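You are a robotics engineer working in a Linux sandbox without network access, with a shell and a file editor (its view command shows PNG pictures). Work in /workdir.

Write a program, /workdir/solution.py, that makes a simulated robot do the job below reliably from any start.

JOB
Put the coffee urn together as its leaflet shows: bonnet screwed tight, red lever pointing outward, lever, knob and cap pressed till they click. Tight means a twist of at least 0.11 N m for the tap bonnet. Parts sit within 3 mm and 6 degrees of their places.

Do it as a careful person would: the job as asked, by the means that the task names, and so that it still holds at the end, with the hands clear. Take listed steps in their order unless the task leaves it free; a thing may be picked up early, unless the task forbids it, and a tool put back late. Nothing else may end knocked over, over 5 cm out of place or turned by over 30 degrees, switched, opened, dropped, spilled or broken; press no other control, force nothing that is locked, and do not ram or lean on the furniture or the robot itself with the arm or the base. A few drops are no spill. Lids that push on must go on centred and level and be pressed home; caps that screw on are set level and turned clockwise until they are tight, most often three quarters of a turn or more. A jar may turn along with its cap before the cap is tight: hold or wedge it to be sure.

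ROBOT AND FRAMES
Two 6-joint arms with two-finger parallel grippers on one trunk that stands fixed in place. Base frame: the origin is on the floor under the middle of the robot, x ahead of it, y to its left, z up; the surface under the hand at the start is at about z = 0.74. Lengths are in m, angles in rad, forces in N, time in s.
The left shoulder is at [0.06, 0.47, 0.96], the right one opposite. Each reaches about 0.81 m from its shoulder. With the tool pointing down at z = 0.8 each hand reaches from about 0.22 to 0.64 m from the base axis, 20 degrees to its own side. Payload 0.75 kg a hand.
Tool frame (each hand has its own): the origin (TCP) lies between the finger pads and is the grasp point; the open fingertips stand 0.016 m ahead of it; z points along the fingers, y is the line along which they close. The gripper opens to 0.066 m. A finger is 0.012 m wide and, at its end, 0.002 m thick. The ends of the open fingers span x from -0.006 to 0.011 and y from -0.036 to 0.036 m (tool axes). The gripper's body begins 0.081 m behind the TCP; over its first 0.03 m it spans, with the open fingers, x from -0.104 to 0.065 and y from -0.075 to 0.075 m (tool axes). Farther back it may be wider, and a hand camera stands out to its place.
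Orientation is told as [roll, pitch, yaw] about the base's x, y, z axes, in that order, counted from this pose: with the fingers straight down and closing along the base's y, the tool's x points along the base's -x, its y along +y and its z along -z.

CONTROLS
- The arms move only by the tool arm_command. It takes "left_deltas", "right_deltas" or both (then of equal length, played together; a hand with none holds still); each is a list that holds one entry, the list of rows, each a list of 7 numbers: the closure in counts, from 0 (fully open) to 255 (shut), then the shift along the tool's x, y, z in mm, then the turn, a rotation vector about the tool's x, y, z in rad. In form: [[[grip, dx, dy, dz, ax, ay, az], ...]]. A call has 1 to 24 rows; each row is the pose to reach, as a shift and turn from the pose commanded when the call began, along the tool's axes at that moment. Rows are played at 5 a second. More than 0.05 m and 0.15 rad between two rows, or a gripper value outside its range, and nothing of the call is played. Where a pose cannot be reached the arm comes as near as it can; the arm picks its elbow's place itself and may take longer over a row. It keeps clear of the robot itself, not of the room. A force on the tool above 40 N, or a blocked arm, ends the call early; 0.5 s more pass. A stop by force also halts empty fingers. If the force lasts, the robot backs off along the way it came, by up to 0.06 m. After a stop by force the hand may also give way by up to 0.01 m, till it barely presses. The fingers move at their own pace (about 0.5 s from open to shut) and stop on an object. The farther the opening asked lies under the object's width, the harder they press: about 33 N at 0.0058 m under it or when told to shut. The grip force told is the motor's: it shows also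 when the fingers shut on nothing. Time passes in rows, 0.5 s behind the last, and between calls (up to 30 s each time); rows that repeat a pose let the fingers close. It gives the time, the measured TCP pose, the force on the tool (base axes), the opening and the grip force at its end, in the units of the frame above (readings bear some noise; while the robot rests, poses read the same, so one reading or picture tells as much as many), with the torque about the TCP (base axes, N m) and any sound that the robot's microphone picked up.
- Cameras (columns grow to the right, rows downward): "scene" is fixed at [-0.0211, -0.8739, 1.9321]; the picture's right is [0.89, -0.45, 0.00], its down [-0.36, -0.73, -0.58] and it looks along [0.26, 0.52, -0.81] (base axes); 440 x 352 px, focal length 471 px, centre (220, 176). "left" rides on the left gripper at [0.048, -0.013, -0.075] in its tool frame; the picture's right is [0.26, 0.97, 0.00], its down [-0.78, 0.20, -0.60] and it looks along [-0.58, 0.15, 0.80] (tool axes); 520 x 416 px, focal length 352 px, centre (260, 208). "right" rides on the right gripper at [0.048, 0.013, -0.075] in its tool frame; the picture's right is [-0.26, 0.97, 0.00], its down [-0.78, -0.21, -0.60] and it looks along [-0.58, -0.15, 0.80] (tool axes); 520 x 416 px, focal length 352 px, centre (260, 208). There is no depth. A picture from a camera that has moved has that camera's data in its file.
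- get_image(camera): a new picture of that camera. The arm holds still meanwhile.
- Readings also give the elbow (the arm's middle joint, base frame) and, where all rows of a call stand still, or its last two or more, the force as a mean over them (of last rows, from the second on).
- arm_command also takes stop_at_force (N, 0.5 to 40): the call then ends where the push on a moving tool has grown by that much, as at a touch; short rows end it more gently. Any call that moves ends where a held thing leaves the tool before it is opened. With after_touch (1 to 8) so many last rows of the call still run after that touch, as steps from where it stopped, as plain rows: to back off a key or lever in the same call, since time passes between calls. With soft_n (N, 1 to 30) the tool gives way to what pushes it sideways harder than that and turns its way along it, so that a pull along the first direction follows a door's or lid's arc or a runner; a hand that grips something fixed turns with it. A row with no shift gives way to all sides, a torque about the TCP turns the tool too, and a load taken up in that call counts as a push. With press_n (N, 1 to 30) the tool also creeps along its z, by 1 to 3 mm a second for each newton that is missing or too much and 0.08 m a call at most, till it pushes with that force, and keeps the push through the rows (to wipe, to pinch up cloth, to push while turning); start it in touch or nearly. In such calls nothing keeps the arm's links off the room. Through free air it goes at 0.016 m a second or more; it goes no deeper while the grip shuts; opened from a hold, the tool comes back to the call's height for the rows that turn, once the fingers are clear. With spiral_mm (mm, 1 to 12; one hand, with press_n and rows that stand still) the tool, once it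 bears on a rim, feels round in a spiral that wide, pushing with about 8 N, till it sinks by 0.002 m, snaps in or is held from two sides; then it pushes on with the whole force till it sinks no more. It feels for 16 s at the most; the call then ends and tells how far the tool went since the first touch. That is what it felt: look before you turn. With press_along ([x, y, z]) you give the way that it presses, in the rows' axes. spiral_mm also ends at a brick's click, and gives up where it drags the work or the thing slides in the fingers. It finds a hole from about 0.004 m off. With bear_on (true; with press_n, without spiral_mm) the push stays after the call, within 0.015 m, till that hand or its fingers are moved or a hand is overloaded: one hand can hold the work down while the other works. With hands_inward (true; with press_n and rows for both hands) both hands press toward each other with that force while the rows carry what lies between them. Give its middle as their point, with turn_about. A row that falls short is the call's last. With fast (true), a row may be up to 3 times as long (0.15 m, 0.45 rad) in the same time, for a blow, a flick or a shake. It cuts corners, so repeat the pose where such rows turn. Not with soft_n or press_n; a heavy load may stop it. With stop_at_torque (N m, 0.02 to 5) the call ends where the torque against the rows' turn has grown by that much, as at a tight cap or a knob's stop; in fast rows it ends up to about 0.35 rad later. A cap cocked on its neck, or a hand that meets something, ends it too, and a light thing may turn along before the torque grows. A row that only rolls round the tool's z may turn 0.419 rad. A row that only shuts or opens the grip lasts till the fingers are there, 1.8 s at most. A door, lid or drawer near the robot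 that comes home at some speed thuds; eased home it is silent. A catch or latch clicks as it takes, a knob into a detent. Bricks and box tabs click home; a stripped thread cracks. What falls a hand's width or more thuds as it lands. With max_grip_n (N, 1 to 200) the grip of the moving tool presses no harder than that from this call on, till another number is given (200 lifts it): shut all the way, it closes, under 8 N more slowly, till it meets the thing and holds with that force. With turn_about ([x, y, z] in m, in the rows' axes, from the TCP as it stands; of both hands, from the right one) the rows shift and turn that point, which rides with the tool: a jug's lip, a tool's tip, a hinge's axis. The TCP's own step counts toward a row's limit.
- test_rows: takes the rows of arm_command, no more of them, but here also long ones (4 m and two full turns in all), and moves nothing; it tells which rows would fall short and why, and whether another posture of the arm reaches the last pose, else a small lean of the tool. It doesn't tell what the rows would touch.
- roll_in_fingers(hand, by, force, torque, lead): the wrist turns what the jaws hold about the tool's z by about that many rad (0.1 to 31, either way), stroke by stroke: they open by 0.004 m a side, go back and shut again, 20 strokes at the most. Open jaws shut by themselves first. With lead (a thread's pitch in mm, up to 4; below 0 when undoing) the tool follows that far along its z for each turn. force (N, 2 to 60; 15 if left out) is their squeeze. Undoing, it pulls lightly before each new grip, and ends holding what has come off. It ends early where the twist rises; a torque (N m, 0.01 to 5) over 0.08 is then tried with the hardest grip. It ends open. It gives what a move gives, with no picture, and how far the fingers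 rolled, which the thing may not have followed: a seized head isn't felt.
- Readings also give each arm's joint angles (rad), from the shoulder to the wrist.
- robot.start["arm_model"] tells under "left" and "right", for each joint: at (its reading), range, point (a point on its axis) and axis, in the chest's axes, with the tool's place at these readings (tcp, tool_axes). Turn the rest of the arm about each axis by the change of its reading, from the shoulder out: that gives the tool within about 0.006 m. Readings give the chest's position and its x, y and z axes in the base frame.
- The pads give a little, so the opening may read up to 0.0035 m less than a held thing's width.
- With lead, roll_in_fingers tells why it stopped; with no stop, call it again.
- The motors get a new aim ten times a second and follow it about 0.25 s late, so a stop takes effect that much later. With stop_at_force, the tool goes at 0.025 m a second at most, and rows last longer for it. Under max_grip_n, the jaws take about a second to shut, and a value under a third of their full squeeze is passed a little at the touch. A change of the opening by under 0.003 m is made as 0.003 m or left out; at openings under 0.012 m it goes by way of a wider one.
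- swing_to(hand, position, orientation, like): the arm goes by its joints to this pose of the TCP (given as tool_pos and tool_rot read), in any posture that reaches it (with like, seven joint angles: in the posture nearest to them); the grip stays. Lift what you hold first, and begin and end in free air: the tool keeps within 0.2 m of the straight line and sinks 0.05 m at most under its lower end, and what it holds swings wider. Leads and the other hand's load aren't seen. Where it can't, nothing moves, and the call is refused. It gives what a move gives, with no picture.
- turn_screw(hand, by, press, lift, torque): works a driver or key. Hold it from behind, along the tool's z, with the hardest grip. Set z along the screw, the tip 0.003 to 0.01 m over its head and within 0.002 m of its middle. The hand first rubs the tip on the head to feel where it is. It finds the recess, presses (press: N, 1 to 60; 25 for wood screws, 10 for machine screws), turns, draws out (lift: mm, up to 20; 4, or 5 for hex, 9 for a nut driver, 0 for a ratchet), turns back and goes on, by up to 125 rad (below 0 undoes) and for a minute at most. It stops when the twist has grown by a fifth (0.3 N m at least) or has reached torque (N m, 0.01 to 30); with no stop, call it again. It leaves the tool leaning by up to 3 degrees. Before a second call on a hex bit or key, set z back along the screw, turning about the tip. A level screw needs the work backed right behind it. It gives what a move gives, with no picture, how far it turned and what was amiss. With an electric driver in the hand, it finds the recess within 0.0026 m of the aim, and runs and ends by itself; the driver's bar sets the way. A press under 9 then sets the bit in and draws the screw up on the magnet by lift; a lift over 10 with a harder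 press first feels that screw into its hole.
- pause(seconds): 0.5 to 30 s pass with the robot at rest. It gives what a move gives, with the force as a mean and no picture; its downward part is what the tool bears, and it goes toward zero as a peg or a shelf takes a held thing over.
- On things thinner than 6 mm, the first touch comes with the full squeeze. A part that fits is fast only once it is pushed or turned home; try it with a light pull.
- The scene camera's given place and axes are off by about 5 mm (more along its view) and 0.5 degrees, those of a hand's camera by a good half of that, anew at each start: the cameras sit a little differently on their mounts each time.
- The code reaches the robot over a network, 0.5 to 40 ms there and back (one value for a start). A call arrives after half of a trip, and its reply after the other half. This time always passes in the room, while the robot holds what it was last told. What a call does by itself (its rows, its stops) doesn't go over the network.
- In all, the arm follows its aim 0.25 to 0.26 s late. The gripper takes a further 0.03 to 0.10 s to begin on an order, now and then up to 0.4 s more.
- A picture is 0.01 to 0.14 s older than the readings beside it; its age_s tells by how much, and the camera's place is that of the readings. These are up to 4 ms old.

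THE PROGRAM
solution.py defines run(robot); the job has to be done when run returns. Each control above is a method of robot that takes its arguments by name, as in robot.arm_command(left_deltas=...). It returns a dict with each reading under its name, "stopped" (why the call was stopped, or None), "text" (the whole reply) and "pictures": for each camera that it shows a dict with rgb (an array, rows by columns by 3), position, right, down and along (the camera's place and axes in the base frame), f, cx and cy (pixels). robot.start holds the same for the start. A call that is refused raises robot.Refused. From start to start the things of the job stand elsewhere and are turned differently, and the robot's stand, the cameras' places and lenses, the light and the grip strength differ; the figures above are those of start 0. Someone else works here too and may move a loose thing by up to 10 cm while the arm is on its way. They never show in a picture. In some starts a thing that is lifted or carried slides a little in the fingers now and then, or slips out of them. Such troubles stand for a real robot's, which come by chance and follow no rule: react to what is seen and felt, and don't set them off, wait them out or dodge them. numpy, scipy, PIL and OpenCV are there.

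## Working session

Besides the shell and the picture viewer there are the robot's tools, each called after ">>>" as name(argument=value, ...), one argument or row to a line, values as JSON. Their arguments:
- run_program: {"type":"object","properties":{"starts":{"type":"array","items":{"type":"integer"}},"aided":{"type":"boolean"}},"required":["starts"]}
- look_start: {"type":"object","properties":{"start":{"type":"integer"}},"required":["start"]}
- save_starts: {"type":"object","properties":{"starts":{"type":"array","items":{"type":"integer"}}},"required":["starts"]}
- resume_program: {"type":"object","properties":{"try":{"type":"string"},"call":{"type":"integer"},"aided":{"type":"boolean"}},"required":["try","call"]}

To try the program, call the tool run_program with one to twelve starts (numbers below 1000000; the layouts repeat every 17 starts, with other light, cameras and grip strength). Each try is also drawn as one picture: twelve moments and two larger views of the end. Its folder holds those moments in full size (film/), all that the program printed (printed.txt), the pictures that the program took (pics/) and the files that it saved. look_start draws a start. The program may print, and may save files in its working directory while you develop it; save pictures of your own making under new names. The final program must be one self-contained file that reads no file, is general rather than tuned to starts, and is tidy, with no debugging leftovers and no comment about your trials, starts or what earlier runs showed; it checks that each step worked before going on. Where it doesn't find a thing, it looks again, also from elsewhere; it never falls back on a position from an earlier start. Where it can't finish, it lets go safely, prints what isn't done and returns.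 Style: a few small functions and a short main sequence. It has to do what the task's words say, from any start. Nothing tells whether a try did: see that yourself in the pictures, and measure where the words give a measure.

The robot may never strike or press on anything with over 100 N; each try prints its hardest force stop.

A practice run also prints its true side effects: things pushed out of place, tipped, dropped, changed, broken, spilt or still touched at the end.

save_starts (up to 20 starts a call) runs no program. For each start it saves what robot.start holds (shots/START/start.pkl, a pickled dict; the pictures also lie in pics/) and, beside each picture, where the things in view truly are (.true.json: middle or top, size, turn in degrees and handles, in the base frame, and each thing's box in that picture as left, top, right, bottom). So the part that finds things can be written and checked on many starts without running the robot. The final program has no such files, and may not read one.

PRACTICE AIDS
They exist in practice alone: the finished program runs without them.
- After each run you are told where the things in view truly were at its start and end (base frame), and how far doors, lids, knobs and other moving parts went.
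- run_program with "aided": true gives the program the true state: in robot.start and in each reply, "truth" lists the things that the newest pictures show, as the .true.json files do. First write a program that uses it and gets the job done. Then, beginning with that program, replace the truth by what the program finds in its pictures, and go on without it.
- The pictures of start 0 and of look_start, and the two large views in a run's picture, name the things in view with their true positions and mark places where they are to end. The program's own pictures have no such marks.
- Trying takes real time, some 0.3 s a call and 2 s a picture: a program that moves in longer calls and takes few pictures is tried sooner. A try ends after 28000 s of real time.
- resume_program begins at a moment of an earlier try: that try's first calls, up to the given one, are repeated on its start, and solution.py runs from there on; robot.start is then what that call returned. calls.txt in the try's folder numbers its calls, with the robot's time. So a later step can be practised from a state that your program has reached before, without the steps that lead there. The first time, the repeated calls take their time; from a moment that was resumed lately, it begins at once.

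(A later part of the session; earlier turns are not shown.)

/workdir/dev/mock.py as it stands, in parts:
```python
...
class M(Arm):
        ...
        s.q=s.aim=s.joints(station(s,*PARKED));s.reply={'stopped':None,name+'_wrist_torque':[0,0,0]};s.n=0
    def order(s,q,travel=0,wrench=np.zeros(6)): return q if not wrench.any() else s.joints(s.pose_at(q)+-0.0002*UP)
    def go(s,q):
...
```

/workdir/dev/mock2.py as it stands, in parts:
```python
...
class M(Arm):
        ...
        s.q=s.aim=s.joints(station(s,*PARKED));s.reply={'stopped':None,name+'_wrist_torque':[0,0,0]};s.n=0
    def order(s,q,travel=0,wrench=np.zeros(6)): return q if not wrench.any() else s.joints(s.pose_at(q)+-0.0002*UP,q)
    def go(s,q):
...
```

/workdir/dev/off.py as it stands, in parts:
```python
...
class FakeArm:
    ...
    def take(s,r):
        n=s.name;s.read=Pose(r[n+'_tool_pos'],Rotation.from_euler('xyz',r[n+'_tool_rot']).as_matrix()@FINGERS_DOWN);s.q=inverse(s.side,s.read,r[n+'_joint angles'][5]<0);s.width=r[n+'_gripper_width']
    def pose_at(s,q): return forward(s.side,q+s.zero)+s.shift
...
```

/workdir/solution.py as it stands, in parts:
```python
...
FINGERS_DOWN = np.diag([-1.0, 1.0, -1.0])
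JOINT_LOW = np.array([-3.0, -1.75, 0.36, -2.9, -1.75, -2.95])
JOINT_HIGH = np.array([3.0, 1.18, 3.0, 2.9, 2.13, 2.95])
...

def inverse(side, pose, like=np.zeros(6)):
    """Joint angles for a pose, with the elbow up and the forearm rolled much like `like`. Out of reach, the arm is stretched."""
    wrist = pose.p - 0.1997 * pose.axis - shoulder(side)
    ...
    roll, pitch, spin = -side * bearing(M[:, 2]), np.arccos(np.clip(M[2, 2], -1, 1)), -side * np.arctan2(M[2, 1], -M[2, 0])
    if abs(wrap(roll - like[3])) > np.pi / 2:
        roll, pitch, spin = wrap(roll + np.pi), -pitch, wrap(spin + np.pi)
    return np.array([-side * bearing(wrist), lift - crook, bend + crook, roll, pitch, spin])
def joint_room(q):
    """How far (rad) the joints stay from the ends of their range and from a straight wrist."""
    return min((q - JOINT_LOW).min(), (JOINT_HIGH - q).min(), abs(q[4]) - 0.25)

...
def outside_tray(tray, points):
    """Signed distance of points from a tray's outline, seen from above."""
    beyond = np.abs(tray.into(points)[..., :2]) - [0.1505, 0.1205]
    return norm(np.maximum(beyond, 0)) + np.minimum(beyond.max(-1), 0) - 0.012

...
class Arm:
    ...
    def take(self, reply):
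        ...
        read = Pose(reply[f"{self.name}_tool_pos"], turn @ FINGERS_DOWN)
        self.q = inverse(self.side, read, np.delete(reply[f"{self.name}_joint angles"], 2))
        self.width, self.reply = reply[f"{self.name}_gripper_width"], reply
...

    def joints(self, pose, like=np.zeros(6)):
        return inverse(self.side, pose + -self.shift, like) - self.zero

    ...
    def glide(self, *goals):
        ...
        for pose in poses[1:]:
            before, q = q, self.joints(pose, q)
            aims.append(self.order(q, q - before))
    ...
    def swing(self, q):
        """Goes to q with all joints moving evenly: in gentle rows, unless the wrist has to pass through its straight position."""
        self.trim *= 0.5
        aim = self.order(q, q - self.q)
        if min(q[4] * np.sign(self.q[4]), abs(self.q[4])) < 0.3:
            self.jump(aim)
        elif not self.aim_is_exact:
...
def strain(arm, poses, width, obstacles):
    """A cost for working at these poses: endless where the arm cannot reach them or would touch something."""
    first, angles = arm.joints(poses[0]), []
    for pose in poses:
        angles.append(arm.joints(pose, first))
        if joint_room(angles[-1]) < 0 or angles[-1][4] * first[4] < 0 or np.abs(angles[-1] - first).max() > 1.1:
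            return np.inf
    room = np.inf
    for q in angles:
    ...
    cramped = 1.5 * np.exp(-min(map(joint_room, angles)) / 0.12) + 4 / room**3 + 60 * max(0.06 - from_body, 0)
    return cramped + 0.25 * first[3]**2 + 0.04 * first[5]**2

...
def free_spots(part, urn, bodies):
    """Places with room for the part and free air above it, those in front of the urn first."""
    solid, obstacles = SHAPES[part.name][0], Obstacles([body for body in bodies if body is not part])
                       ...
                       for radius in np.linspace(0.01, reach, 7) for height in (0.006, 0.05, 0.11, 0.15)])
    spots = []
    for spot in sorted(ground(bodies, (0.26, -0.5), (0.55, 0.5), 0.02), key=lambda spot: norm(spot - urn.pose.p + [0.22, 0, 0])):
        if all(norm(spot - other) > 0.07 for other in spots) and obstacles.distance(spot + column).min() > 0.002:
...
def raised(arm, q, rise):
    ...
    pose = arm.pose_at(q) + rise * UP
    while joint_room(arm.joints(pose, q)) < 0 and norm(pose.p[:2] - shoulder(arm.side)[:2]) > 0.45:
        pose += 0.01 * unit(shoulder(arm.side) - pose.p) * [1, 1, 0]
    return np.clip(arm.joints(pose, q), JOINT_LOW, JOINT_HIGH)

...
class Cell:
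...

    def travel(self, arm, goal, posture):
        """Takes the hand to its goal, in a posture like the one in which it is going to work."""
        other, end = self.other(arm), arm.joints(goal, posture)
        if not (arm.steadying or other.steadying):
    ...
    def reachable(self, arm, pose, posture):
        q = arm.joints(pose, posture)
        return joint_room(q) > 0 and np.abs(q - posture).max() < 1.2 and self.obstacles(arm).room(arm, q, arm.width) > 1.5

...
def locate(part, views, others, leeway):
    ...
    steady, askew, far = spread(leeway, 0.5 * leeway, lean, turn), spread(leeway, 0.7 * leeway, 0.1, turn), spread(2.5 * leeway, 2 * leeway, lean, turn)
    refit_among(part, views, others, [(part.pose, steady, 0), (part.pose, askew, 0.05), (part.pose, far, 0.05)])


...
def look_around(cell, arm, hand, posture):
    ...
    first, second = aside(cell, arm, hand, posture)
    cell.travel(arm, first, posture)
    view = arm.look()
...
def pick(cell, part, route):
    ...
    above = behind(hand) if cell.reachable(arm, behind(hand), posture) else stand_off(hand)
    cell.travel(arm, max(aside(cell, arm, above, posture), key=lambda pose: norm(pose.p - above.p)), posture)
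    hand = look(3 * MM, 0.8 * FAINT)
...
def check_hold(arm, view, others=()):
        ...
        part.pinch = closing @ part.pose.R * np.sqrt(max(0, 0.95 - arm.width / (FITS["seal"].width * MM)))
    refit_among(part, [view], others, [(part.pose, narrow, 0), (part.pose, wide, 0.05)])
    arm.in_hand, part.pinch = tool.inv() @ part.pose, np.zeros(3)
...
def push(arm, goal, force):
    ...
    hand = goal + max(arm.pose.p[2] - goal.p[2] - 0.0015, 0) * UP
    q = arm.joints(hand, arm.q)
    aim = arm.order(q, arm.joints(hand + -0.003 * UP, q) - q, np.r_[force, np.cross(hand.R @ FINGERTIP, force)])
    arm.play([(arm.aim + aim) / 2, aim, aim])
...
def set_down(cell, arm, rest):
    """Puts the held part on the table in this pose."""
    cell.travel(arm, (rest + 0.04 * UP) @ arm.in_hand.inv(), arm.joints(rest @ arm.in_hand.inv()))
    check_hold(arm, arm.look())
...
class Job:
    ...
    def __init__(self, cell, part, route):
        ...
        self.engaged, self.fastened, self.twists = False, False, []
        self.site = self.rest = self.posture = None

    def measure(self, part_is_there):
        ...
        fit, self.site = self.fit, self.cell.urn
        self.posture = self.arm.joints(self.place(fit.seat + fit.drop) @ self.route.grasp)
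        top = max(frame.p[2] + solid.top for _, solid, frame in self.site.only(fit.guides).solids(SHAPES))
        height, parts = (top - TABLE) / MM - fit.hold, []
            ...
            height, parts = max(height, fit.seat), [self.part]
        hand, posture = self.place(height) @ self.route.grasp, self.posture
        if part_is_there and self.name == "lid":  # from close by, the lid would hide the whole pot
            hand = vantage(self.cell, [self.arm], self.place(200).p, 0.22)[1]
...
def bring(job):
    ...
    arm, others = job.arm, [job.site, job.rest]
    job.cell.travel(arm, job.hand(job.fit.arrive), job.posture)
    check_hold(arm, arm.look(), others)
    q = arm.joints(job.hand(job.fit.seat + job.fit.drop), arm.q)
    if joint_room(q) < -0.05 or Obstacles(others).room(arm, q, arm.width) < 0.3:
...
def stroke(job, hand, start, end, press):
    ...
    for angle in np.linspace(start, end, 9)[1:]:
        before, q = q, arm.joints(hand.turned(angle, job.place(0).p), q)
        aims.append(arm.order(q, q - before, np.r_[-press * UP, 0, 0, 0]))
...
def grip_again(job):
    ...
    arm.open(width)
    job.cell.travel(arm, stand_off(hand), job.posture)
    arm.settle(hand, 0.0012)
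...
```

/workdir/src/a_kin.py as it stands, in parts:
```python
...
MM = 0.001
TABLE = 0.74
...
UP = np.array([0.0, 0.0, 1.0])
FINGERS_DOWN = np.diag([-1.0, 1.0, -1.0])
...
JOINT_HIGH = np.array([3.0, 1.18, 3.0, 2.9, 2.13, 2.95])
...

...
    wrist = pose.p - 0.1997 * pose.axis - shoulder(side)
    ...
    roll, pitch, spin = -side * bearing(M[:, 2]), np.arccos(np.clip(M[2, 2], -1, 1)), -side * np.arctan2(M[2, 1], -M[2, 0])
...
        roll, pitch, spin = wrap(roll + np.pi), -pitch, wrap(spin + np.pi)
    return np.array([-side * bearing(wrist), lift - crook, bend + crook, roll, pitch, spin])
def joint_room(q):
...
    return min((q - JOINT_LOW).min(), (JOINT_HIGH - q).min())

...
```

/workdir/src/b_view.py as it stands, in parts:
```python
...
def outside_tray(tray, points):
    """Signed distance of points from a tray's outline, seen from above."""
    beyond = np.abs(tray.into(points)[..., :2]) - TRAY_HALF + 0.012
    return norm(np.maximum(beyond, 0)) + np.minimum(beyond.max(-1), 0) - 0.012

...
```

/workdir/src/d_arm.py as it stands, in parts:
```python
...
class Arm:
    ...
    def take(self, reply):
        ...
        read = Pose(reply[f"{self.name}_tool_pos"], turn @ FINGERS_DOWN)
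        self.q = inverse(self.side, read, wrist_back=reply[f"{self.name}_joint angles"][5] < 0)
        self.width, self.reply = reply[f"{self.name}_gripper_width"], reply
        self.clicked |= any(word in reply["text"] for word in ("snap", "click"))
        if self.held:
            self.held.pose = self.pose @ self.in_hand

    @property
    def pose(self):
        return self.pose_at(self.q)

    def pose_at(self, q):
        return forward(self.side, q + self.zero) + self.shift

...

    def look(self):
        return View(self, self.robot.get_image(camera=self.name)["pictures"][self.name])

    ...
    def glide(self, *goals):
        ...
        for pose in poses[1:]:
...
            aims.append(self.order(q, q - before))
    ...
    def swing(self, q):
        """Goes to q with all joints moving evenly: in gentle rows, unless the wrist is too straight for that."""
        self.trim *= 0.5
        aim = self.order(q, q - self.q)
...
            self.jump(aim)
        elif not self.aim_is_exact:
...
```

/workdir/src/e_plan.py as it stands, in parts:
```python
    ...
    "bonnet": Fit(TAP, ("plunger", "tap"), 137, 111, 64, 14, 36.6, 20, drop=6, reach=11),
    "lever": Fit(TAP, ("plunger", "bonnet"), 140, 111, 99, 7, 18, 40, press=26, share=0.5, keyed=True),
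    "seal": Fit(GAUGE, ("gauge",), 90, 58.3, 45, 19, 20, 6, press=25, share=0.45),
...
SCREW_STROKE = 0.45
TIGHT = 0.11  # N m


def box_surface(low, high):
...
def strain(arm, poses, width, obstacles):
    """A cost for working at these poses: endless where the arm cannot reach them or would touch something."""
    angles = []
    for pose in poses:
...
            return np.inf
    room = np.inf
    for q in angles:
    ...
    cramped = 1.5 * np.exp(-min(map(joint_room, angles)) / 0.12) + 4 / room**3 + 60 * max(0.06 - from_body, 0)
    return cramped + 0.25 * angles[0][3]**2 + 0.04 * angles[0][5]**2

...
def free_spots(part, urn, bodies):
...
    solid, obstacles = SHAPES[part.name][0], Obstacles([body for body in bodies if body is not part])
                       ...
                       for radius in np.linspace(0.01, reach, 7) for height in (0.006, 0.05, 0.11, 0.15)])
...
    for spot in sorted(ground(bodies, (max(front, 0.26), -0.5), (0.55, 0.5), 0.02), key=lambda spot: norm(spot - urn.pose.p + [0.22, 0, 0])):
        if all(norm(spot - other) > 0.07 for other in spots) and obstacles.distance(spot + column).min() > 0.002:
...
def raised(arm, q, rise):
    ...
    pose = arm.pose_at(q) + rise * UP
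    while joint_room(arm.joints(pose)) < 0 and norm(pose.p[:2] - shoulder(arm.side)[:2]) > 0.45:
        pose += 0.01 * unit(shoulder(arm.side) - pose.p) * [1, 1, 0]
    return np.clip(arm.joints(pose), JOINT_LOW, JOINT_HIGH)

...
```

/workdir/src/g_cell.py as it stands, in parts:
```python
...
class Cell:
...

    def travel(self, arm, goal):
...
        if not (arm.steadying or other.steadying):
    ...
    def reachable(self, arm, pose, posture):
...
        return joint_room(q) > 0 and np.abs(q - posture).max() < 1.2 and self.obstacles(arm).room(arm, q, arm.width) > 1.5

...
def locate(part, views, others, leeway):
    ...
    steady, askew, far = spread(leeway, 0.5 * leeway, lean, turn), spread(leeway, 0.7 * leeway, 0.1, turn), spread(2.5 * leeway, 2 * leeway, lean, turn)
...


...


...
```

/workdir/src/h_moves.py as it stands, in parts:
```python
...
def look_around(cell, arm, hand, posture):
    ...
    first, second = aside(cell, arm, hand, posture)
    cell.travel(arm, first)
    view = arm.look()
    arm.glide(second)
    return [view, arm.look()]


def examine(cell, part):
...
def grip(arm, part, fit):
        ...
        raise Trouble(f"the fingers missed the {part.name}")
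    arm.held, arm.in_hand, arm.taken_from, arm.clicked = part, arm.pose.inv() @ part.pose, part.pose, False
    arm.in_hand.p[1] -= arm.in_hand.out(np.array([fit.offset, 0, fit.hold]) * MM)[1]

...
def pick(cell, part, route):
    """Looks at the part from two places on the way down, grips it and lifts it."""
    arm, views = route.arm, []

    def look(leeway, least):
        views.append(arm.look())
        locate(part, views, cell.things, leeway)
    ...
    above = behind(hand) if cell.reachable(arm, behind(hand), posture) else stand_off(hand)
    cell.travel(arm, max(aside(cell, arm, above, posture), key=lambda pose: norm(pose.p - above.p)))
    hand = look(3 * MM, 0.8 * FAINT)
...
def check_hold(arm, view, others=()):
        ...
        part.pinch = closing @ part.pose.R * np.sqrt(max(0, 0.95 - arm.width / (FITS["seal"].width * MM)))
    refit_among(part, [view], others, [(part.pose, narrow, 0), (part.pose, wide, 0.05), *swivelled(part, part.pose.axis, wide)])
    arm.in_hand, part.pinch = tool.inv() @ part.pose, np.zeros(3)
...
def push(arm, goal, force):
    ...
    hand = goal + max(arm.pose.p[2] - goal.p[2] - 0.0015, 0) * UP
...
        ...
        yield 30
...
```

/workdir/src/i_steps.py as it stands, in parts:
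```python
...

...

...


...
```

```bash
cd /workdir/dev; cat > /tmp/fix1.py <<'E'
from sub import sub
sub('src/a_kin.py',
("JOINT_LOW = np.array([-3.0, -1.75, 0.36, -2.9, -1.75, -2.95])","JOINT_LOW = np.array([-3.0, -1.75, 0.36, -2.9, 0.27, -2.95])  # the wrist keeps away from its straight position"),
('''def inverse(side, pose, like=np.zeros(6)):
    """Joint angles for a pose, with the elbow up and the forearm rolled much like `like`. Out of reach, the arm is stretched."""''',
'''def inverse(side, pose, wrist_back=False):
    """Joint angles for a pose, with the elbow up. Out of reach, the arm is stretched."""'''),
("    if abs(wrap(roll - like[3])) > np.pi / 2:\n","    if wrist_back:\n"),
('''    """How far (rad) the joints stay from the ends of their range and from a straight wrist."""
    return min((q - JOINT_LOW).min(), (JOINT_HIGH - q).min(), abs(q[4]) - 0.25)''',
'''    """How far (rad) the joints stay from the ends of their range."""
    return min((q - JOINT_LOW).min(), (JOINT_HIGH - q).min())'''))
sub('src/d_arm.py',
('''inverse(self.side, read, np.delete(reply[f"{self.name}_joint angles"], 2))''','''inverse(self.side, read, wrist_back=reply[f"{self.name}_joint angles"][5] < 0)'''),
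('''    def joints(self, pose, like=np.zeros(6)):
        return inverse(self.side, pose + -self.shift, like) - self.zero''','''    def joints(self, pose):
        return inverse(self.side, pose + -self.shift) - self.zero'''),
("before, q = q, self.joints(pose, q)","before, q = q, self.joints(pose)"),
('''in gentle rows, unless the wrist has to pass through its straight position."""''','''in gentle rows, unless the wrist is too straight for that."""'''),
("        if min(q[4] * np.sign(self.q[4]), abs(self.q[4])) < 0.3:\n","        if self.q[4] < 0.15:\n"))
sub('src/e_plan.py',
('''    first, angles = arm.joints(poses[0]), []
    for pose in poses:
        angles.append(arm.joints(pose, first))
        if joint_room(angles[-1]) < 0 or angles[-1][4] * first[4] < 0 or np.abs(angles[-1] - first).max() > 1.1:
            return np.inf
''','''    angles = []
    for pose in poses:
        angles.append(arm.joints(pose))
        if joint_room(angles[-1]) < 0 or np.abs(angles[-1] - angles[0]).max() > 1.1:
            return np.inf
'''),
("0.25 * first[3]**2 + 0.04 * first[5]**2","0.25 * angles[0][3]**2 + 0.04 * angles[0][5]**2"),
("joint_room(arm.joints(pose, q)) < 0 and","joint_room(arm.joints(pose)) < 0 and"),
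("np.clip(arm.joints(pose, q), JOINT_LOW","np.clip(arm.joints(pose), JOINT_LOW"),
('''    """Places with room for the part and free air above it, those in front of the urn first."""''',
'''    """Places with room for the part and free air above it, those in front of the urn first. None is nearer to the table's edge than the trays."""'''),
('''    spots = []
    for spot in sorted(ground(bodies, (0.26, -0.5), (0.55, 0.5), 0.02),''',
'''    spots, front = [], min(body.pose.p[0] for body in bodies if "tray" in body.name) - TRAY_HALF[0] + solid.radius
    for spot in sorted(ground(bodies, (max(front, 0.26), -0.5), (0.55, 0.5), 0.02),'''))
sub('src/b_view.py',("- [0.1505, 0.1205]\n","- TRAY_HALF + 0.012\n"))
sub('src/a_kin.py',("TABLE = 0.74\n","TABLE = 0.74\nTRAY_HALF = np.array([0.1625, 0.1325])\n"))
sub('src/g_cell.py',
('''    def travel(self, arm, goal, posture):
        """Takes the hand to its goal, in a posture like the one in which it is going to work."""
        other, end = self.other(arm), arm.joints(goal, posture)''','''    def travel(self, arm, goal):
        """Takes the hand to its goal. Before it comes near the urn, the other hand's camera looks whether that is in its place."""
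        other, end = self.other(arm), arm.joints(goal)'''),
("        q = arm.joints(pose, posture)\n","        q = arm.joints(pose)\n"),
('''    refit_among(part, views, others, [(part.pose, steady, 0), (part.pose, askew, 0.05), (part.pose, far, 0.05)])
''','''    guesses = [(part.pose, steady, 0), (part.pose, askew, 0.05), (part.pose, far, 0.05)]
    refit_among(part, views, others, guesses + swivelled(part, UP, steady))


def swivelled(part, axis, doubt):
    """Further guesses for the lever, which easily swivels about its hub."""
    angles = np.radians([-4, 4, -8, 8, -13, 13, -19, 19, -26, 26, -34, 34]) if FITS[part.name].keyed else []
    return [(Pose(part.pose.p, rot(angle * axis) @ part.pose.R), doubt, 0.04) for angle in angles]
'''))
sub('src/h_moves.py',
("cell.travel(arm, first, posture)","cell.travel(arm, first)"),
("key=lambda pose: norm(pose.p - above.p)), posture)","key=lambda pose: norm(pose.p - above.p)))"),
("[(part.pose, narrow, 0), (part.pose, wide, 0.05)])","[(part.pose, narrow, 0), (part.pose, wide, 0.05), *swivelled(part, part.pose.axis, wide)])"),
("    q = arm.joints(hand, arm.q)\n    aim = arm.order(q, arm.joints(hand + -0.003 * UP, q) - q,","    q = arm.joints(hand)\n    aim = arm.order(q, arm.joints(hand + -0.003 * UP) - q,"),
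("cell.travel(arm, (rest + 0.04 * UP) @ arm.in_hand.inv(), arm.joints(rest @ arm.in_hand.inv()))","cell.travel(arm, (rest + 0.04 * UP) @ arm.in_hand.inv())"))
sub('src/i_steps.py',
("self.site = self.rest = self.posture = None","self.site = self.rest = None"),
("        self.posture = self.arm.joints(self.place(fit.seat + fit.drop) @ self.route.grasp)\n",""),
("        hand, posture = self.place(height) @ self.route.grasp, self.posture\n","        hand, posture = self.place(height) @ self.route.grasp, self.arm.joints(self.place(fit.seat + fit.drop) @ self.route.grasp)\n"),
("job.cell.travel(arm, job.hand(job.fit.arrive), job.posture)","job.cell.travel(arm, job.hand(job.fit.arrive))"),
("arm.joints(job.hand(job.fit.seat + job.fit.drop), arm.q)","arm.joints(job.hand(job.fit.seat + job.fit.drop))"),
("arm.joints(hand.turned(angle, job.place(0).p), q)","arm.joints(hand.turned(angle, job.place(0).p))"),
("job.cell.travel(arm, stand_off(hand), job.posture)","job.cell.travel(arm, stand_off(hand))"))
sub('dev/off.py',("inverse(s.side,s.read,np.delete(r[n+'_joint angles'],2))","inverse(s.side,s.read,r[n+'_joint angles'][5]<0)"))
sub('dev/mock.py',("s.joints(s.pose_at(q)+-0.0002*UP,q)","s.joints(s.pose_at(q)+-0.0002*UP)"))
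E
PYTHONPATH=.:$PYTHONPATH python3 /tmp/fix1.py; grep -n "joints([^)]*, " /workdir/src/*.py | cut -c1-170; cat > /tmp/st.py <<'E'
from off import *
load('defg')
class A: side=1
for off in [0.25*np.sin(2*k) for k in range(4)]+[-.25,.25]:
    print(round(off,2),[ (np.round(inverse(1,station(A,x,y,z,h+off,t))[3:5],1).tolist()) for x,y,z,h,t in SURVEY+[PARKED]], min(joint_room(inverse(1,station(A,x,y,z,h+off,t))) for x,y,z,h,t in SURVEY).round(2))
E
PYTHONPATH=.:$PYTHONPATH python3 /tmp/st.py
```

```text
/workdir/src/d_arm.py:34:    def joints(self, pose):
/workdir/src/g_cell.py:83:        arm.swing(arm.joints(station(arm, x, y, z, heading + offset, tilt)))
/workdir/src/g_cell.py:85:    arm.swing(arm.joints(station(arm, *PARKED)))
/workdir/src/i_steps.py:108:        before, q = q, arm.joints(hand.turned(angle, job.place(0).p))
0.0 [[-0.4, 1.8], [0.2, 1.8], [0.3, 1.4], [0.4, 1.4], [0.4, 1.5], [-0.2, 1.5], [0.1, 1.8], [-0.3, 1.9], [-0.4, 1.5], [0.0, 1.3], [0.4, 1.4]] 0.19
0.23 [[-0.4, 1.9], [0.3, 1.8], [0.2, 1.4], [0.3, 1.2], [0.4, 1.4], [-0.2, 1.5], [0.2, 1.8], [-0.3, 2.0], [-0.4, 1.6], [0.0, 1.3], [0.3, 1.3]] 0.09
-0.19 [[-0.5, 1.7], [0.1, 1.9], [0.3, 1.5], [0.5, 1.5], [0.4, 1.6], [-0.2, 1.4], [0.0, 1.9], [-0.3, 1.8], [-0.4, 1.5], [0.1, 1.3], [0.5, 1.5]] 0.27
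-0.07 [[-0.5, 1.8], [0.2, 1.8], [0.3, 1.5], [0.4, 1.4], [0.4, 1.6], [-0.2, 1.4], [0.1, 1.8], [-0.3, 1.9], [-0.4, 1.5], [0.1, 1.3], [0.4, 1.4]] 0.22
-0.25 [[-0.5, 1.7], [0.1, 1.9], [0.3, 1.5], [0.5, 1.6], [0.4, 1.7], [-0.2, 1.4], [0.0, 1.9], [-0.4, 1.8], [-0.4, 1.4], [0.1, 1.3], [0.5, 1.5]] 0.26
0.25 [[-0.4, 2.0], [0.3, 1.8], [0.2, 1.3], [0.3, 1.2], [0.4, 1.4], [-0.2, 1.5], [0.2, 1.8], [-0.2, 2.1], [-0.4, 1.6], [0.0, 1.3], [0.3, 1.3]] 0.08
```

```bash
cd /workdir/dev; cat > /tmp/pop.py <<'E'
from rl import *
np.set_printoptions(precision=1,suppress=True,linewidth=200)
r=Run('028_start139');a=r.arm('right')
for m in r.L['moves']:
    if m['arm']=='right' and (736<m['t']<746 or 866<m['t']<880 or 832<m['t']<846):
        p=a.pose_at(m['q']);am=a.pose_at(m['aims'][-1]+sag_and_friction(-1,m['q'])[0])
        print(f"{m['t']:.1f}",p.p*1e3,'aim-',p.twist_to(am)*[1e3,1e3,1e3,57,57,57],'F',np.array(m['F']),'T',np.array(m['T'])*10,f"w{m['w']*1e3:.1f}",m['held'],[e for e in m['extra'] if 'heard' in e])
E
PYTHONPATH=.:$PYTHONPATH python3 /tmp/pop.py; grep -l "heard: pop" /workdir/runs/*/trace.txt
```

```text
736.3 [ 414.8 -123.6  860.7] aim- [ -6.6  -2.5 -16.4  -1.3   1.6  -0.0] F [ 0.5 -0.2 13.1] T [-1.1  1.2 -0.1] w16.9 lever []
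737.6 [ 414.9 -123.5  860.6] aim- [ -8.6  -3.1 -19.9  -1.6   2.0   0.0] F [ 2.2  0.0 16.7] T [-1.4  2.0 -0.1] w16.9 lever []
739.0 [ 414.7 -123.3  860.7] aim- [ -6.3  -5.9 -23.0  -2.0   1.9  -0.2] F [-0.2 -0.1 20.1] T [ 0.1  2.2 -0.9] w16.9 lever []
740.5 [ 414.6 -123.7  859.6] aim- [ -2.9  -8.7 -25.0  -2.1   1.8  -0.5] F [-3.1 -1.0 22.2] T [-1.3  3.2 -0.5] w16.9 lever ['heard: snap']
741.7 [ 414.3 -123.4  859.4] aim- [ 0.4 -0.0  0.5 -0.0  0.1 -0.1] F [3.1 3.7 2.9] T [-1.3  1.2 -0.4] w16.7 lever []
743.2 [ 414.3 -123.4  859.5] aim- [-0.7  0.3  0.2 -0.3  0.3  0.0] F [-1.0 -1.1 -2.8] T [ 2.0 -2.3  0.4] w16.7 lever []
744.2 [ 415.1 -123.7  858.9] aim- [-0.9  0.6  0.8 -0.0  0.3 -0.1] F [3.7 3.7 0.9] T [-1.3  0.7 -0.1] w33.8 None []
832.8 [ 414.3 -123.8  862.8] aim- [-2.4  0.6 -0.5  0.0  0.2  0.1] F [-0.4 -1.7 -2.0] T [ 1.1 -1.1 -0.1] w33.8 None []
834.4 [ 413.8 -123.4  862.9] aim- [-1.0 -0.1 -0.1 -0.0  0.1  0.1] F [1.5 2.3 0.2] T [-1.7  1.0 -0.1] w16.9 None []
836.4 [ 414.5 -123.6  862.7] aim- [-1.9  0.5  0.1  0.1  0.3 -2.1] F [ 1.6  0.7 -0.1] T [0.5 0.7 3.3] w16.7 lever []
838.0 [ 414.5 -123.7  862.8] aim- [-2.1  0.6  0.1  0.0  0.3 -1.9] F [ 0.0  2.2 -0.3] T [-0.8  1.1  2.4] w16.7 lever []
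839.5 [ 414.6 -123.6  862.8] aim- [-2.3  0.6  0.1 -0.0  0.3 -1.8] F [-1.2 -2.5  0.1] T [-0.9 -1.9  3.4] w16.7 lever []
841.1 [ 414.6 -123.6  862.8] aim- [-2.4  0.6  0.2 -0.1  0.4 -1.7] F [-1.6 -2.0  0.5] T [-0.6 -0.9  2.5] w16.7 lever []
842.1 [ 414.8 -123.5  862.9] aim- [-2.2  0.4  0.0  0.0  0.3  0.4] F [-0.4  0.1 -0.9] T [ 1.5 -0.7 -0.1] w33.8 None []
844.3 [ 414.1 -122.7  929.9] aim- [-1.7  0.1 -1.9 -0.0  0.2 -0.0] F [ 0.5  0.0 -0.6] T [-0.6  1.5 -0.3] w33.8 None []
845.8 [ 413.6 -123.2  930.4] aim- [-1.5  1.0 -0.4  0.1  0.1 -0.1] F [-3.9 -4.0 -1.6] T [ 1.4 -1.6  0.6] w65.9 None []
866.2 [ 412.8 -124.5  860.9] aim- [-0.8  1.3  1.5  0.1  0.1  0.1] F [ 2.2  1.7 -0.7] T [-0.8  1.3 -0.3] w33.8 None []
867.9 [ 412.7 -124.4  861.0] aim- [-0.9  0.6  0.2  0.0  0.1  0.0] F [0.9 1.5 1.6] T [-2.0  1.2 -0.4] w16.9 None []
869.9 [ 413.9 -123.8  860.7] aim- [-2.1  0.6  0.6  0.2  0.2 -2.0] F [ 3.1  2.2 -0.4] T [0.2 1.4 2.8] w16.9 lever []
871.5 [ 413.7 -124.0  860.8] aim- [-2.3  0.7  0.6 -0.1  0.5 -2.1] F [ 0.9 -0.4 -3.1] T [-0.6 -1.1  3.0] w16.9 lever []
873.1 [ 413.8 -123.8  860.8] aim- [-2.6  0.5  0.7 -0.1  0.3 -1.8] F [ 0.8 -0.4 -3.1] T [ 1.0 -1.9  3.0] w16.9 lever []
874.8 [ 413.6 -124.3  862.1] aim- [-2.7  1.0 -0.6 -0.1  0.2 -0.0] F [ 1.3  0.7 -0.1] T [-1.5  0.2 -0.1] w16.9 lever ['heard: pop']
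876.2 [ 413.9 -123.9  862.1] aim- [-2.4  0.2  0.2 -0.1  0.3 -0.1] F [3.4 3.5 0.1] T [-0.8  0.7  0.1] w34.0 None []
878.4 [ 412.6 -123.4  927.5] aim- [-0.9  0.6 -0.1  0.0  0.2 -0.2] F [3.1 3.6 0.5] T [-0.8  1.1 -0.4] w34.0 None []
879.9 [ 412.9 -123.2  927.3] aim- [-2.3  0.6  0.4 -0.1  0.3 -0.1] F [4.4 4.8 0.9] T [-1.2  1.3 -0.1] w66.1 None []
/workdir/runs/028_start139/trace.txt
```

```bash
cd /workdir/dev; cat > /tmp/fix2.py <<'E'
from sub import sub
sub('src/d_arm.py',
('''        self.clicked |= any(word in reply["text"] for word in ("snap", "click"))
''','''        self.clicked = (self.clicked or "snap" in reply["text"] or "click" in reply["text"]) and "pop" not in reply["text"]
'''))
sub('src/e_plan.py',("press=26, share=0.5, keyed=True","press=26, keyed=True"))
sub('src/h_moves.py',
("    arm.held, arm.in_hand, arm.taken_from, arm.clicked = part, arm.pose.inv() @ part.pose, part.pose, False\n","    arm.held, arm.in_hand, arm.taken_from = part, arm.pose.inv() @ part.pose, part.pose\n"),
("    arm, views = route.arm, []\n\n    def look","    arm, views = route.arm, []\n    arm.clicked = False\n\n    def look"))
sub('src/i_steps.py',
('''    @property
    def error(self):
        """The part's largest error as a share of what is allowed. It cannot really be under its seat."""
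        error = self.place(self.fit.seat).inv() @ self.part.pose
        error.p[2] *= 1 if error.p[2] > 0 else 0.3
        return max(norm(error.p) / 0.003, max(error.lean, abs(error.yaw) * self.fit.keyed) / np.radians(6))
''','''    @property
    def swivel(self):
        """By how much a part that has to point one way misses it, as a share of what is allowed."""
        return self.fit.keyed * abs((self.place(0).inv() @ self.part.pose).yaw) / ALLOWED_ANGLE

    @property
    def error(self):
        """The part's largest error as a share of what is allowed. It cannot really be under its seat."""
        error = self.place(self.fit.seat).inv() @ self.part.pose
        error.p[2] *= 1 if error.p[2] > 0 else 0.3
        return max(norm(error.p) / ALLOWED_SHIFT, error.lean / ALLOWED_ANGLE, self.swivel)
'''),
('''    check_hold(arm, arm.look(), others)
    q =''','''    view = arm.look()
    check_hold(arm, view, others)
    if job.fit.keyed:
        expect(job.part, [view], others)
    q ='''),
('''    elif not job.fastened and job.name != "spring":
        drive(arm, job.deepest, job.fit.press, job.brace)
    job.fastened |= arm.clicked
''','''    elif not arm.clicked and job.name != "spring":
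        drive(arm, job.deepest, job.fit.press, job.brace)
'''),
('''    finally:
        release(job.arm, opening(job.fit))
''','''    finally:
        if job.name in CLICKING:
            job.fastened = job.arm.clicked
        release(job.arm, opening(job.fit))
'''),
('''def grip_again(job):''','''def work_loose(job):
    """A lever that has clicked in cannot be turned: this takes it off again, with a light pull and a twist to and fro."""
    arm, hand = job.arm, job.arm.pose
    for angle in (0.04, -0.04, 0.07, -0.07, 0.11, -0.11):
        if arm.clicked:
            arm.glide(hand.turned(angle, job.part.pose.p) + 0.004 * UP)
    job.fastened = arm.clicked


def grip_again(job):'''),
('''    entered = job.height < job.fit.entry - 1
    stuck = job.fastened or entered and (job.name == "bonnet" or job.name == "seal" and part.pose.lean < 0.12)
    arm.open(width)
''','''    entered = job.height < job.fit.entry - 1
    stuck = entered and (job.name == "bonnet" or job.name == "seal" and part.pose.lean < 0.12)
    arm.clicked = job.fastened and job.name in CLICKING
    arm.open(width)
'''),
('''    if not stuck:
        engage(job)
''','''    if job.swivel > 0.5:
        work_loose(job)
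    if not (stuck or job.fastened):
        engage(job)
'''),
("job.error < 1.7 and attempt % 2 == 0:","job.error < 1.7 and job.swivel < 0.5 and attempt % 2 == 0:"))
sub('src/e_plan.py',("TIGHT = 0.11  # N m\n","TIGHT = 0.11  # N m\nALLOWED_SHIFT, ALLOWED_ANGLE = 3 * MM, np.radians(6)\n"))
E
PYTHONPATH=.:$PYTHONPATH python3 /tmp/fix2.py; ls /tmp/found*.pkl | wc -l; cat strict.py; cat drops.py
(python3 mock.py 17 18 19 20 21 22 23 24 25 > /tmp/m1.txt 2>&1 & python3 mock.py 26 27 28 29 30 31 32 33 > /tmp/m2.txt 2>&1; wait); cat /tmp/m1.txt /tmp/m2.txt
```

```text
17
FITS["lever"].share = 0.3


# ===== dev: drop parts on purpose, then recover them to a state with a direct route
def run(robot):
    try:
        cell = Cell(robot); CELL.append(cell); take_stock(cell)
        seed = int(abs(robot.start['right_tool_pos'][0]) * 1e5); rng = np.random.default_rng(seed)
        names = ['lever', 'cap', 'lever', 'bonnet', 'lever', 'knob']
        for name in names:
            print('==', name, now())
            try:
                part = cell.bodies[name]; route = plan(cell.arms, part, cell.urn, cell.things); arm = route.arm
                pick(cell, part, route)
                spot = next(free_spots(part, cell.urn, cell.things)) if name != 'lever' else part.pose.p * [1, 1, 0] + TABLE * UP
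                for _ in range(1000):
                    hand = hand_pose(spot + [0.02 * (name != 'lever'), 0, rng.uniform(.05, .09)], rng.uniform(-3, 3), rng.uniform(-1.1, 1.1))
                    if (hand @ arm.in_hand).lean > (0.9 if name != 'lever' else rng.uniform(0, 1)) and strain(arm, [hand], .066, cell.obstacles(arm)) < 2: break
                else: hand = arm.pose
                cell.travel(arm, hand, arm.joints(hand)); release(arm, 0.066)
            except Trouble as e: print('drop failed', e)
            for attempt in range(3):
                try:
                    clear_hands(cell); take_stock(cell); 0
                    part = find_again(cell, name); cell.bodies[name] = part
                    for _ in range(6):
                        if not part.fallen: break
                        route = plan(cell.arms, part, cell.urn, cell.things)
                        pick(cell, part, route)
                        if not route.spot: set_aside(cell, route.arm); break
                        set_down(cell, route.arm, route.spot)
                        if examine(cell, part) < 0.28: raise Trouble('rolled away')
                    break
                except (Trouble, robot.Refused) as e: print(name, e)
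            dump(cell)
    except Exception: traceback.print_exc(file=_trace); traceback.print_exc()
    print('END', now()); dump(CELL[0])
0 plu:r10 spr:r20 bon:r20 lev:r10* lev:r10 [r17 e1.4] sea:r20 [l26 e1.2] tub:r10 cap:r-0 [r17 e1.4] [l26 e1.2] pum:r30 bas:r20 spr:l40 lid:l40 kno:l40 [r34 e1.1] [131] [281, 96] 36s
1 plu:r10 spr:r10 bon:r20 lev:r10 [r17 e1.2] sea:r30 [l34 e1.2] tub:r10 cap:r10 [r17 e1.1] [l34 e1.2] pum:r40 bas:r30 spr:l50 lid:l50 kno:l50 [r43 e1.1] [127] [264, 98] 22s
2 plu:r-50*(9.3) plu:r10 spr:r10 bon:r20 lev:r-0 [l9 e1.3] sea:r20 [l26 e1.6] tub:r-0 cap:r10 [r9 e1.4] [l26 e1.6] pum:r30 bas:r20 spr:l20 lid:l20 kno:l20 [r26 e1.0] [131] [274, 107] 28s
3 plu:r10 spr:r10 bon:r20 lev:r-20* lev:r-0 [r9 e1.5] sea:r30 [l34 e0.9] tub:r10 cap:r10 [r17 e1.1] [l34 e0.9] pum:r30 bas:r20 spr:r40 lid:l50 kno:l50 [r34 e1.2] [131] [299, 74] 23s
4 plu:r20 spr:r20 bon:r30 lev:r20 [l17 e1.4] sea:r30 [l26 e1.5] tub:r20 cap:r20 [r26 e1.1] [l26 e1.5] pum:r50 bas:r40 spr:l30 lid:l30 kno:l30 [l34 e1.0] [127] [241, 114] 16s
5 plu:r20 spr:r20 bon:r30 lev:r30 [l17 e1.2] sea:r30 [l26 e1.3] tub:r20 cap:r20 [r26 e1.0] [l26 e1.3] pum:r50 bas:r10*(3.5) bas:l40 spr:l40 lid:l40 kno:l-40 [l43 e1.0] [130] [234, 141] 25s
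6 plu:r10 spr:r20 bon:r20 lev:r-0 [r9 e1.3] sea:r20 [l34 e1.2] tub:r-0 cap:r-20 [r9 e1.2] [l34 e1.2] pum:r30 bas:r20 spr:r40 lid:l50 kno:l50 [r34 e1.2] [127] [286, 75] 17s
7 plu:r10 spr:r20 bon:r20 lev:r20 [r17 e1.1] sea:r40 [l26 e1.2] tub:r10 cap:r20 [r26 e1.2] [l26 e1.2] pum:r40 bas:r40 spr:l40 lid:l40 kno:l40 [r43 e1.0] [127] [265, 97] 17s
8 plu:r30 spr:r20* spr:l10 bon:r40 lev:r-0* lev:l-0 [l9 e1.3] sea:r-80*(6.2) sea:r50*(3.9) sea:r20 [l26 e1.4] tub:r10 cap:r10 [r26 e1.3] [l26 e1.4] pum:r50 bas:r40 spr:l30 lid:l30 kno:l30 [l34 e1.0] [145] [264, 163] 104s
9 plu:r20 spr:r20 bon:r30 lev:r-10*(3.4) lev:l10 [l17 e1.3] sea:r30 [l26 e1.3] tub:r10 cap:r10 [r17 e1.2] [l26 e1.3] pum:r40 bas:r40 spr:l40 lid:l40 kno:l40 [r43 e1.0] [132] [244, 133] 32s
10 plu:r10 spr:r10 bon:r20 lev:r-20* lev:l-0 [l17 e1.4] sea:r20 [l26 e1.5] tub:r10 cap:r10 [r17 e1.1] [l26 e1.5] pum:r40 bas:r30 spr:l30 lid:l30 kno:l30 [l34 e1.0] [130] [231, 142] 30s
11 plu:r30 spr:r20 bon:r40 lev:r20* lev:l10 [l9 e1.3] sea:r20 [l26 e1.5] tub:r10 cap:r10 [r17 e1.1] [l26 e1.5] pum:r50 bas:r40 spr:l30 lid:l30 kno:l30 [l34 e1.0] [130] [239, 139] 24s
12 plu:r40 spr:r40 bon:r20* bon:l20 lev:r10* lev:l-0 [l9 e1.4] sea:r30 [l26 e1.6] tub:r40 cap:r20*(3.7) cap:r40 [r43 e0.9] [l26 e1.6] pum:r20* pum:l30 bas:r10* bas:l20 spr:l20 lid:l20 kno:l30 [l34 e1.1] [144] [189, 244] 54s
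13 plu:r30 spr:r10* spr:l10 bon:r40 lev:r-0* lev:l10 [l17 e1.3] sea:r30 [l26 e1.4] tub:r30 cap:r30 [r43 e1.1] [l26 e1.4] pum:r20* pum:l40 bas:r10* bas:l30 spr:l30 lid:l30 kno:l40 [l43 e1.1] [142] [215, 205] 48s
14 plu:r10 spr:r10* spr:r10 bon:r20 lev:r-0* lev:l10 [r17 e1.2] sea:r20 [l26 e1.1] tub:r10 cap:r-0 [r17 e1.3] [l26 e1.1] pum:r40 bas:r30 spr:l40 lid:l40 kno:l50 [r34 e1.0] [138] [272, 127] 34s
15 plu:r30 spr:r30 bon:r40 lev:r40 [l17 e1.2] sea:r50*(3.7) sea:r30 [l26 e1.1] tub:r20 cap:r20 [r26 e1.1] [l26 e1.1] pum:r50 bas:r40(3.5) spr:l40 lid:l40 kno:l40 [l52 e1.0] [133] [266, 116] 52s
16 plu:r10 spr:r10 bon:r20 lev:r-0 [r17 e1.3] sea:r30 [l34 e1.2] tub:r10 cap:r10 [r17 e1.1] [l34 e1.2] pum:r40 bas:r30 spr:l50 lid:l50 kno:l50 [r34 e1.0] [127] [262, 96] 17s
```

```bash
cd /workdir/dev; cat t31.py; ls -la /tmp/t31* /tmp/flip* 2>/dev/null
```

```text
# flip planning from random fallen poses
import sys
args=sys.argv[1:];sys.argv=sys.argv[:1]
exec(open('mock.py').read())
def examine(cell,part):
    c=part.middle;g=ground(cell.things,c,c+.001,1)[0];A=[a for k in ('standing','lying','inverted') for a in attitudes(part.name,k,np.radians(np.arange(0,360,5)))]
    d=lambda a: norm(rotvec(a.R@part.pose.R.T)) if part.name=='lever' else np.arccos(np.clip(a.axis@part.pose.axis,-1,1))
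    a=min(A,key=d);OUT.append(f'~{np.degrees(d(a)):.0f}>{np.degrees(a.lean):.0f}');part.pose=a+g;return 1
name=args[0]
for s in map(int,args[2:]):
    rng=np.random.default_rng(s)
    CELL,_,_=found(s);CELL.job=CELL.put_aside=None;CELL.arms=[M('right'),M('left')];OUT=[];NOW=[name];LOOKS=[0];WAYS=[];t0=time.time()
    for n in FITS:
        if n==name: break
        CELL.bodies.pop(n);CELL.pieces[n]=FITS[n].at(FITS[n].seat)
    part=CELL.bodies[name];A=attitudes(name,args[1]);O=Obstacles([b for b in CELL.things if b is not part])
    for _ in range(100):
        p=part.pose.p+(CELL.urn.pose.p-part.pose.p)*rng.uniform(0,.7)*rng.integers(2)+rng.normal(0,.02,3)
        part.pose=A[rng.integers(len(A))]+ground(CELL.things,p,p+.001,1)[0]
        if O.distance(part.outline()).min()>-.0005: break
    at=(part.middle*1000).round()
    T=strain_tables(CELL.arms,handling(part)[0],part.pose,CELL.things);OUT.append(f'yaw{np.degrees(part.pose.yaw):.0f} '+str([int(round(np.degrees(t))) for i,t in enumerate(TILTS) if min(T[a][i].min() for a in T)<np.inf]))
    try: fetch(CELL,part)
    except Trouble as e: OUT.append(f'!!{e}')
    print(s%17,at,' '.join(OUT),f'{time.time()-t0:.0f}s',flush=True)
```

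```bash
cd /workdir/dev; (timeout 520 python3 t31.py lever inverted 17 20 23 26 29 30 32 > /tmp/m1.txt 2>&1 & (timeout 250 python3 t31.py bonnet lying 18 26 28 30 32; timeout 250 python3 t31.py knob inverted 19 22 26 30) > /tmp/m2.txt 2>&1; wait); cat /tmp/m1.txt /tmp/m2.txt | cut -c1-260; cd ..; dev/mk.sh hooks tr
```

```text
0 [ 327.0 -259.0  754.0] yaw30 [] lev:r180*(19.7) ~0>176 lev:r150*(17.2) ~20>90 lev:r60*(7.8) ~10>0 lev:r-0 155s
3 [ 304.0 -313.0  754.0] yaw-15 [-170, -160, -150, 150, 160, 170, 180] lev:r150*(17.3) ~20>90 lev:r50*(7.2) ~0>0 lev:r10 54s
6 [ 236.0 -320.0  754.0] yaw45 [] lev:r160*(20.6) ~0>176 lev:r-150*(17.2) ~20>90 lev:r50*(8.1) ~0>0 lev:r-0 155s
1 [ 359.0 -425.0  762.0] yaw-105 [-130, -120, -110, -100, -90, -80, -70, -60, -50, -40, -30, 50, 60, 70, 80, 90, 100, 110, 120, 130, 140] bon:r50*(3.6) ~0>0 bon:r20 10s
9 [ 529.0 -148.0  758.0] yaw-165 [] !!there is no way to take the bonnet 40s
11 [ 521.0 -496.0  758.0] yaw-45 [-100, -90, -80, -70, -60, -50, 50, 60, 70, 80, 90, 100] bon:r50*(4.0) ~0>0 bon:l20 11s
13 [ 439.0 -226.0  762.0] yaw150 [-110, -100, -90, -80, -70, -60, -50, -40, 50, 60, 70, 80, 90, 100, 110] bon:r60*(5.2) ~10>0 bon:l20 9s
15 [ 530.0 -150.0  758.0] yaw-15 [-130, -120, 120, 130, 140] bon:r120*(8.4) ~0>90 bon:r-40*(3.8) ~0>0 bon:l20 33s
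2 [352.0 386.0 759.0] yaw180 [-170, -160, -150, -140, -130, 140, 150, 160, 170, 180] kno:l140*(15.2) ~20>90 kno:r50*(5.0) ~0>0 kno:r20 35s
5 [340.0 362.0 759.0] yaw180 [-170, -160, -150, -140, -130, 140, 150, 160, 170, 180] kno:l140*(8.4) ~0>90 kno:l50*(4.4) ~0>0 kno:l40 33s
9 [486.0 336.0 759.0] yaw180 [-170, -160, -150, -140, -130, 140, 150, 160, 170, 180] kno:l140*(9.0) ~0>90 kno:l50*(4.9) ~0>0 kno:r40 37s
13 [377.0 442.0 759.0] yaw180 [-170, -160, -150, -140, -130, 140, 150, 160, 170, 180] kno:l140*(7.7) ~0>90 kno:l-40*(3.9) ~0>0 kno:l40 30s
2037 solution.py
```

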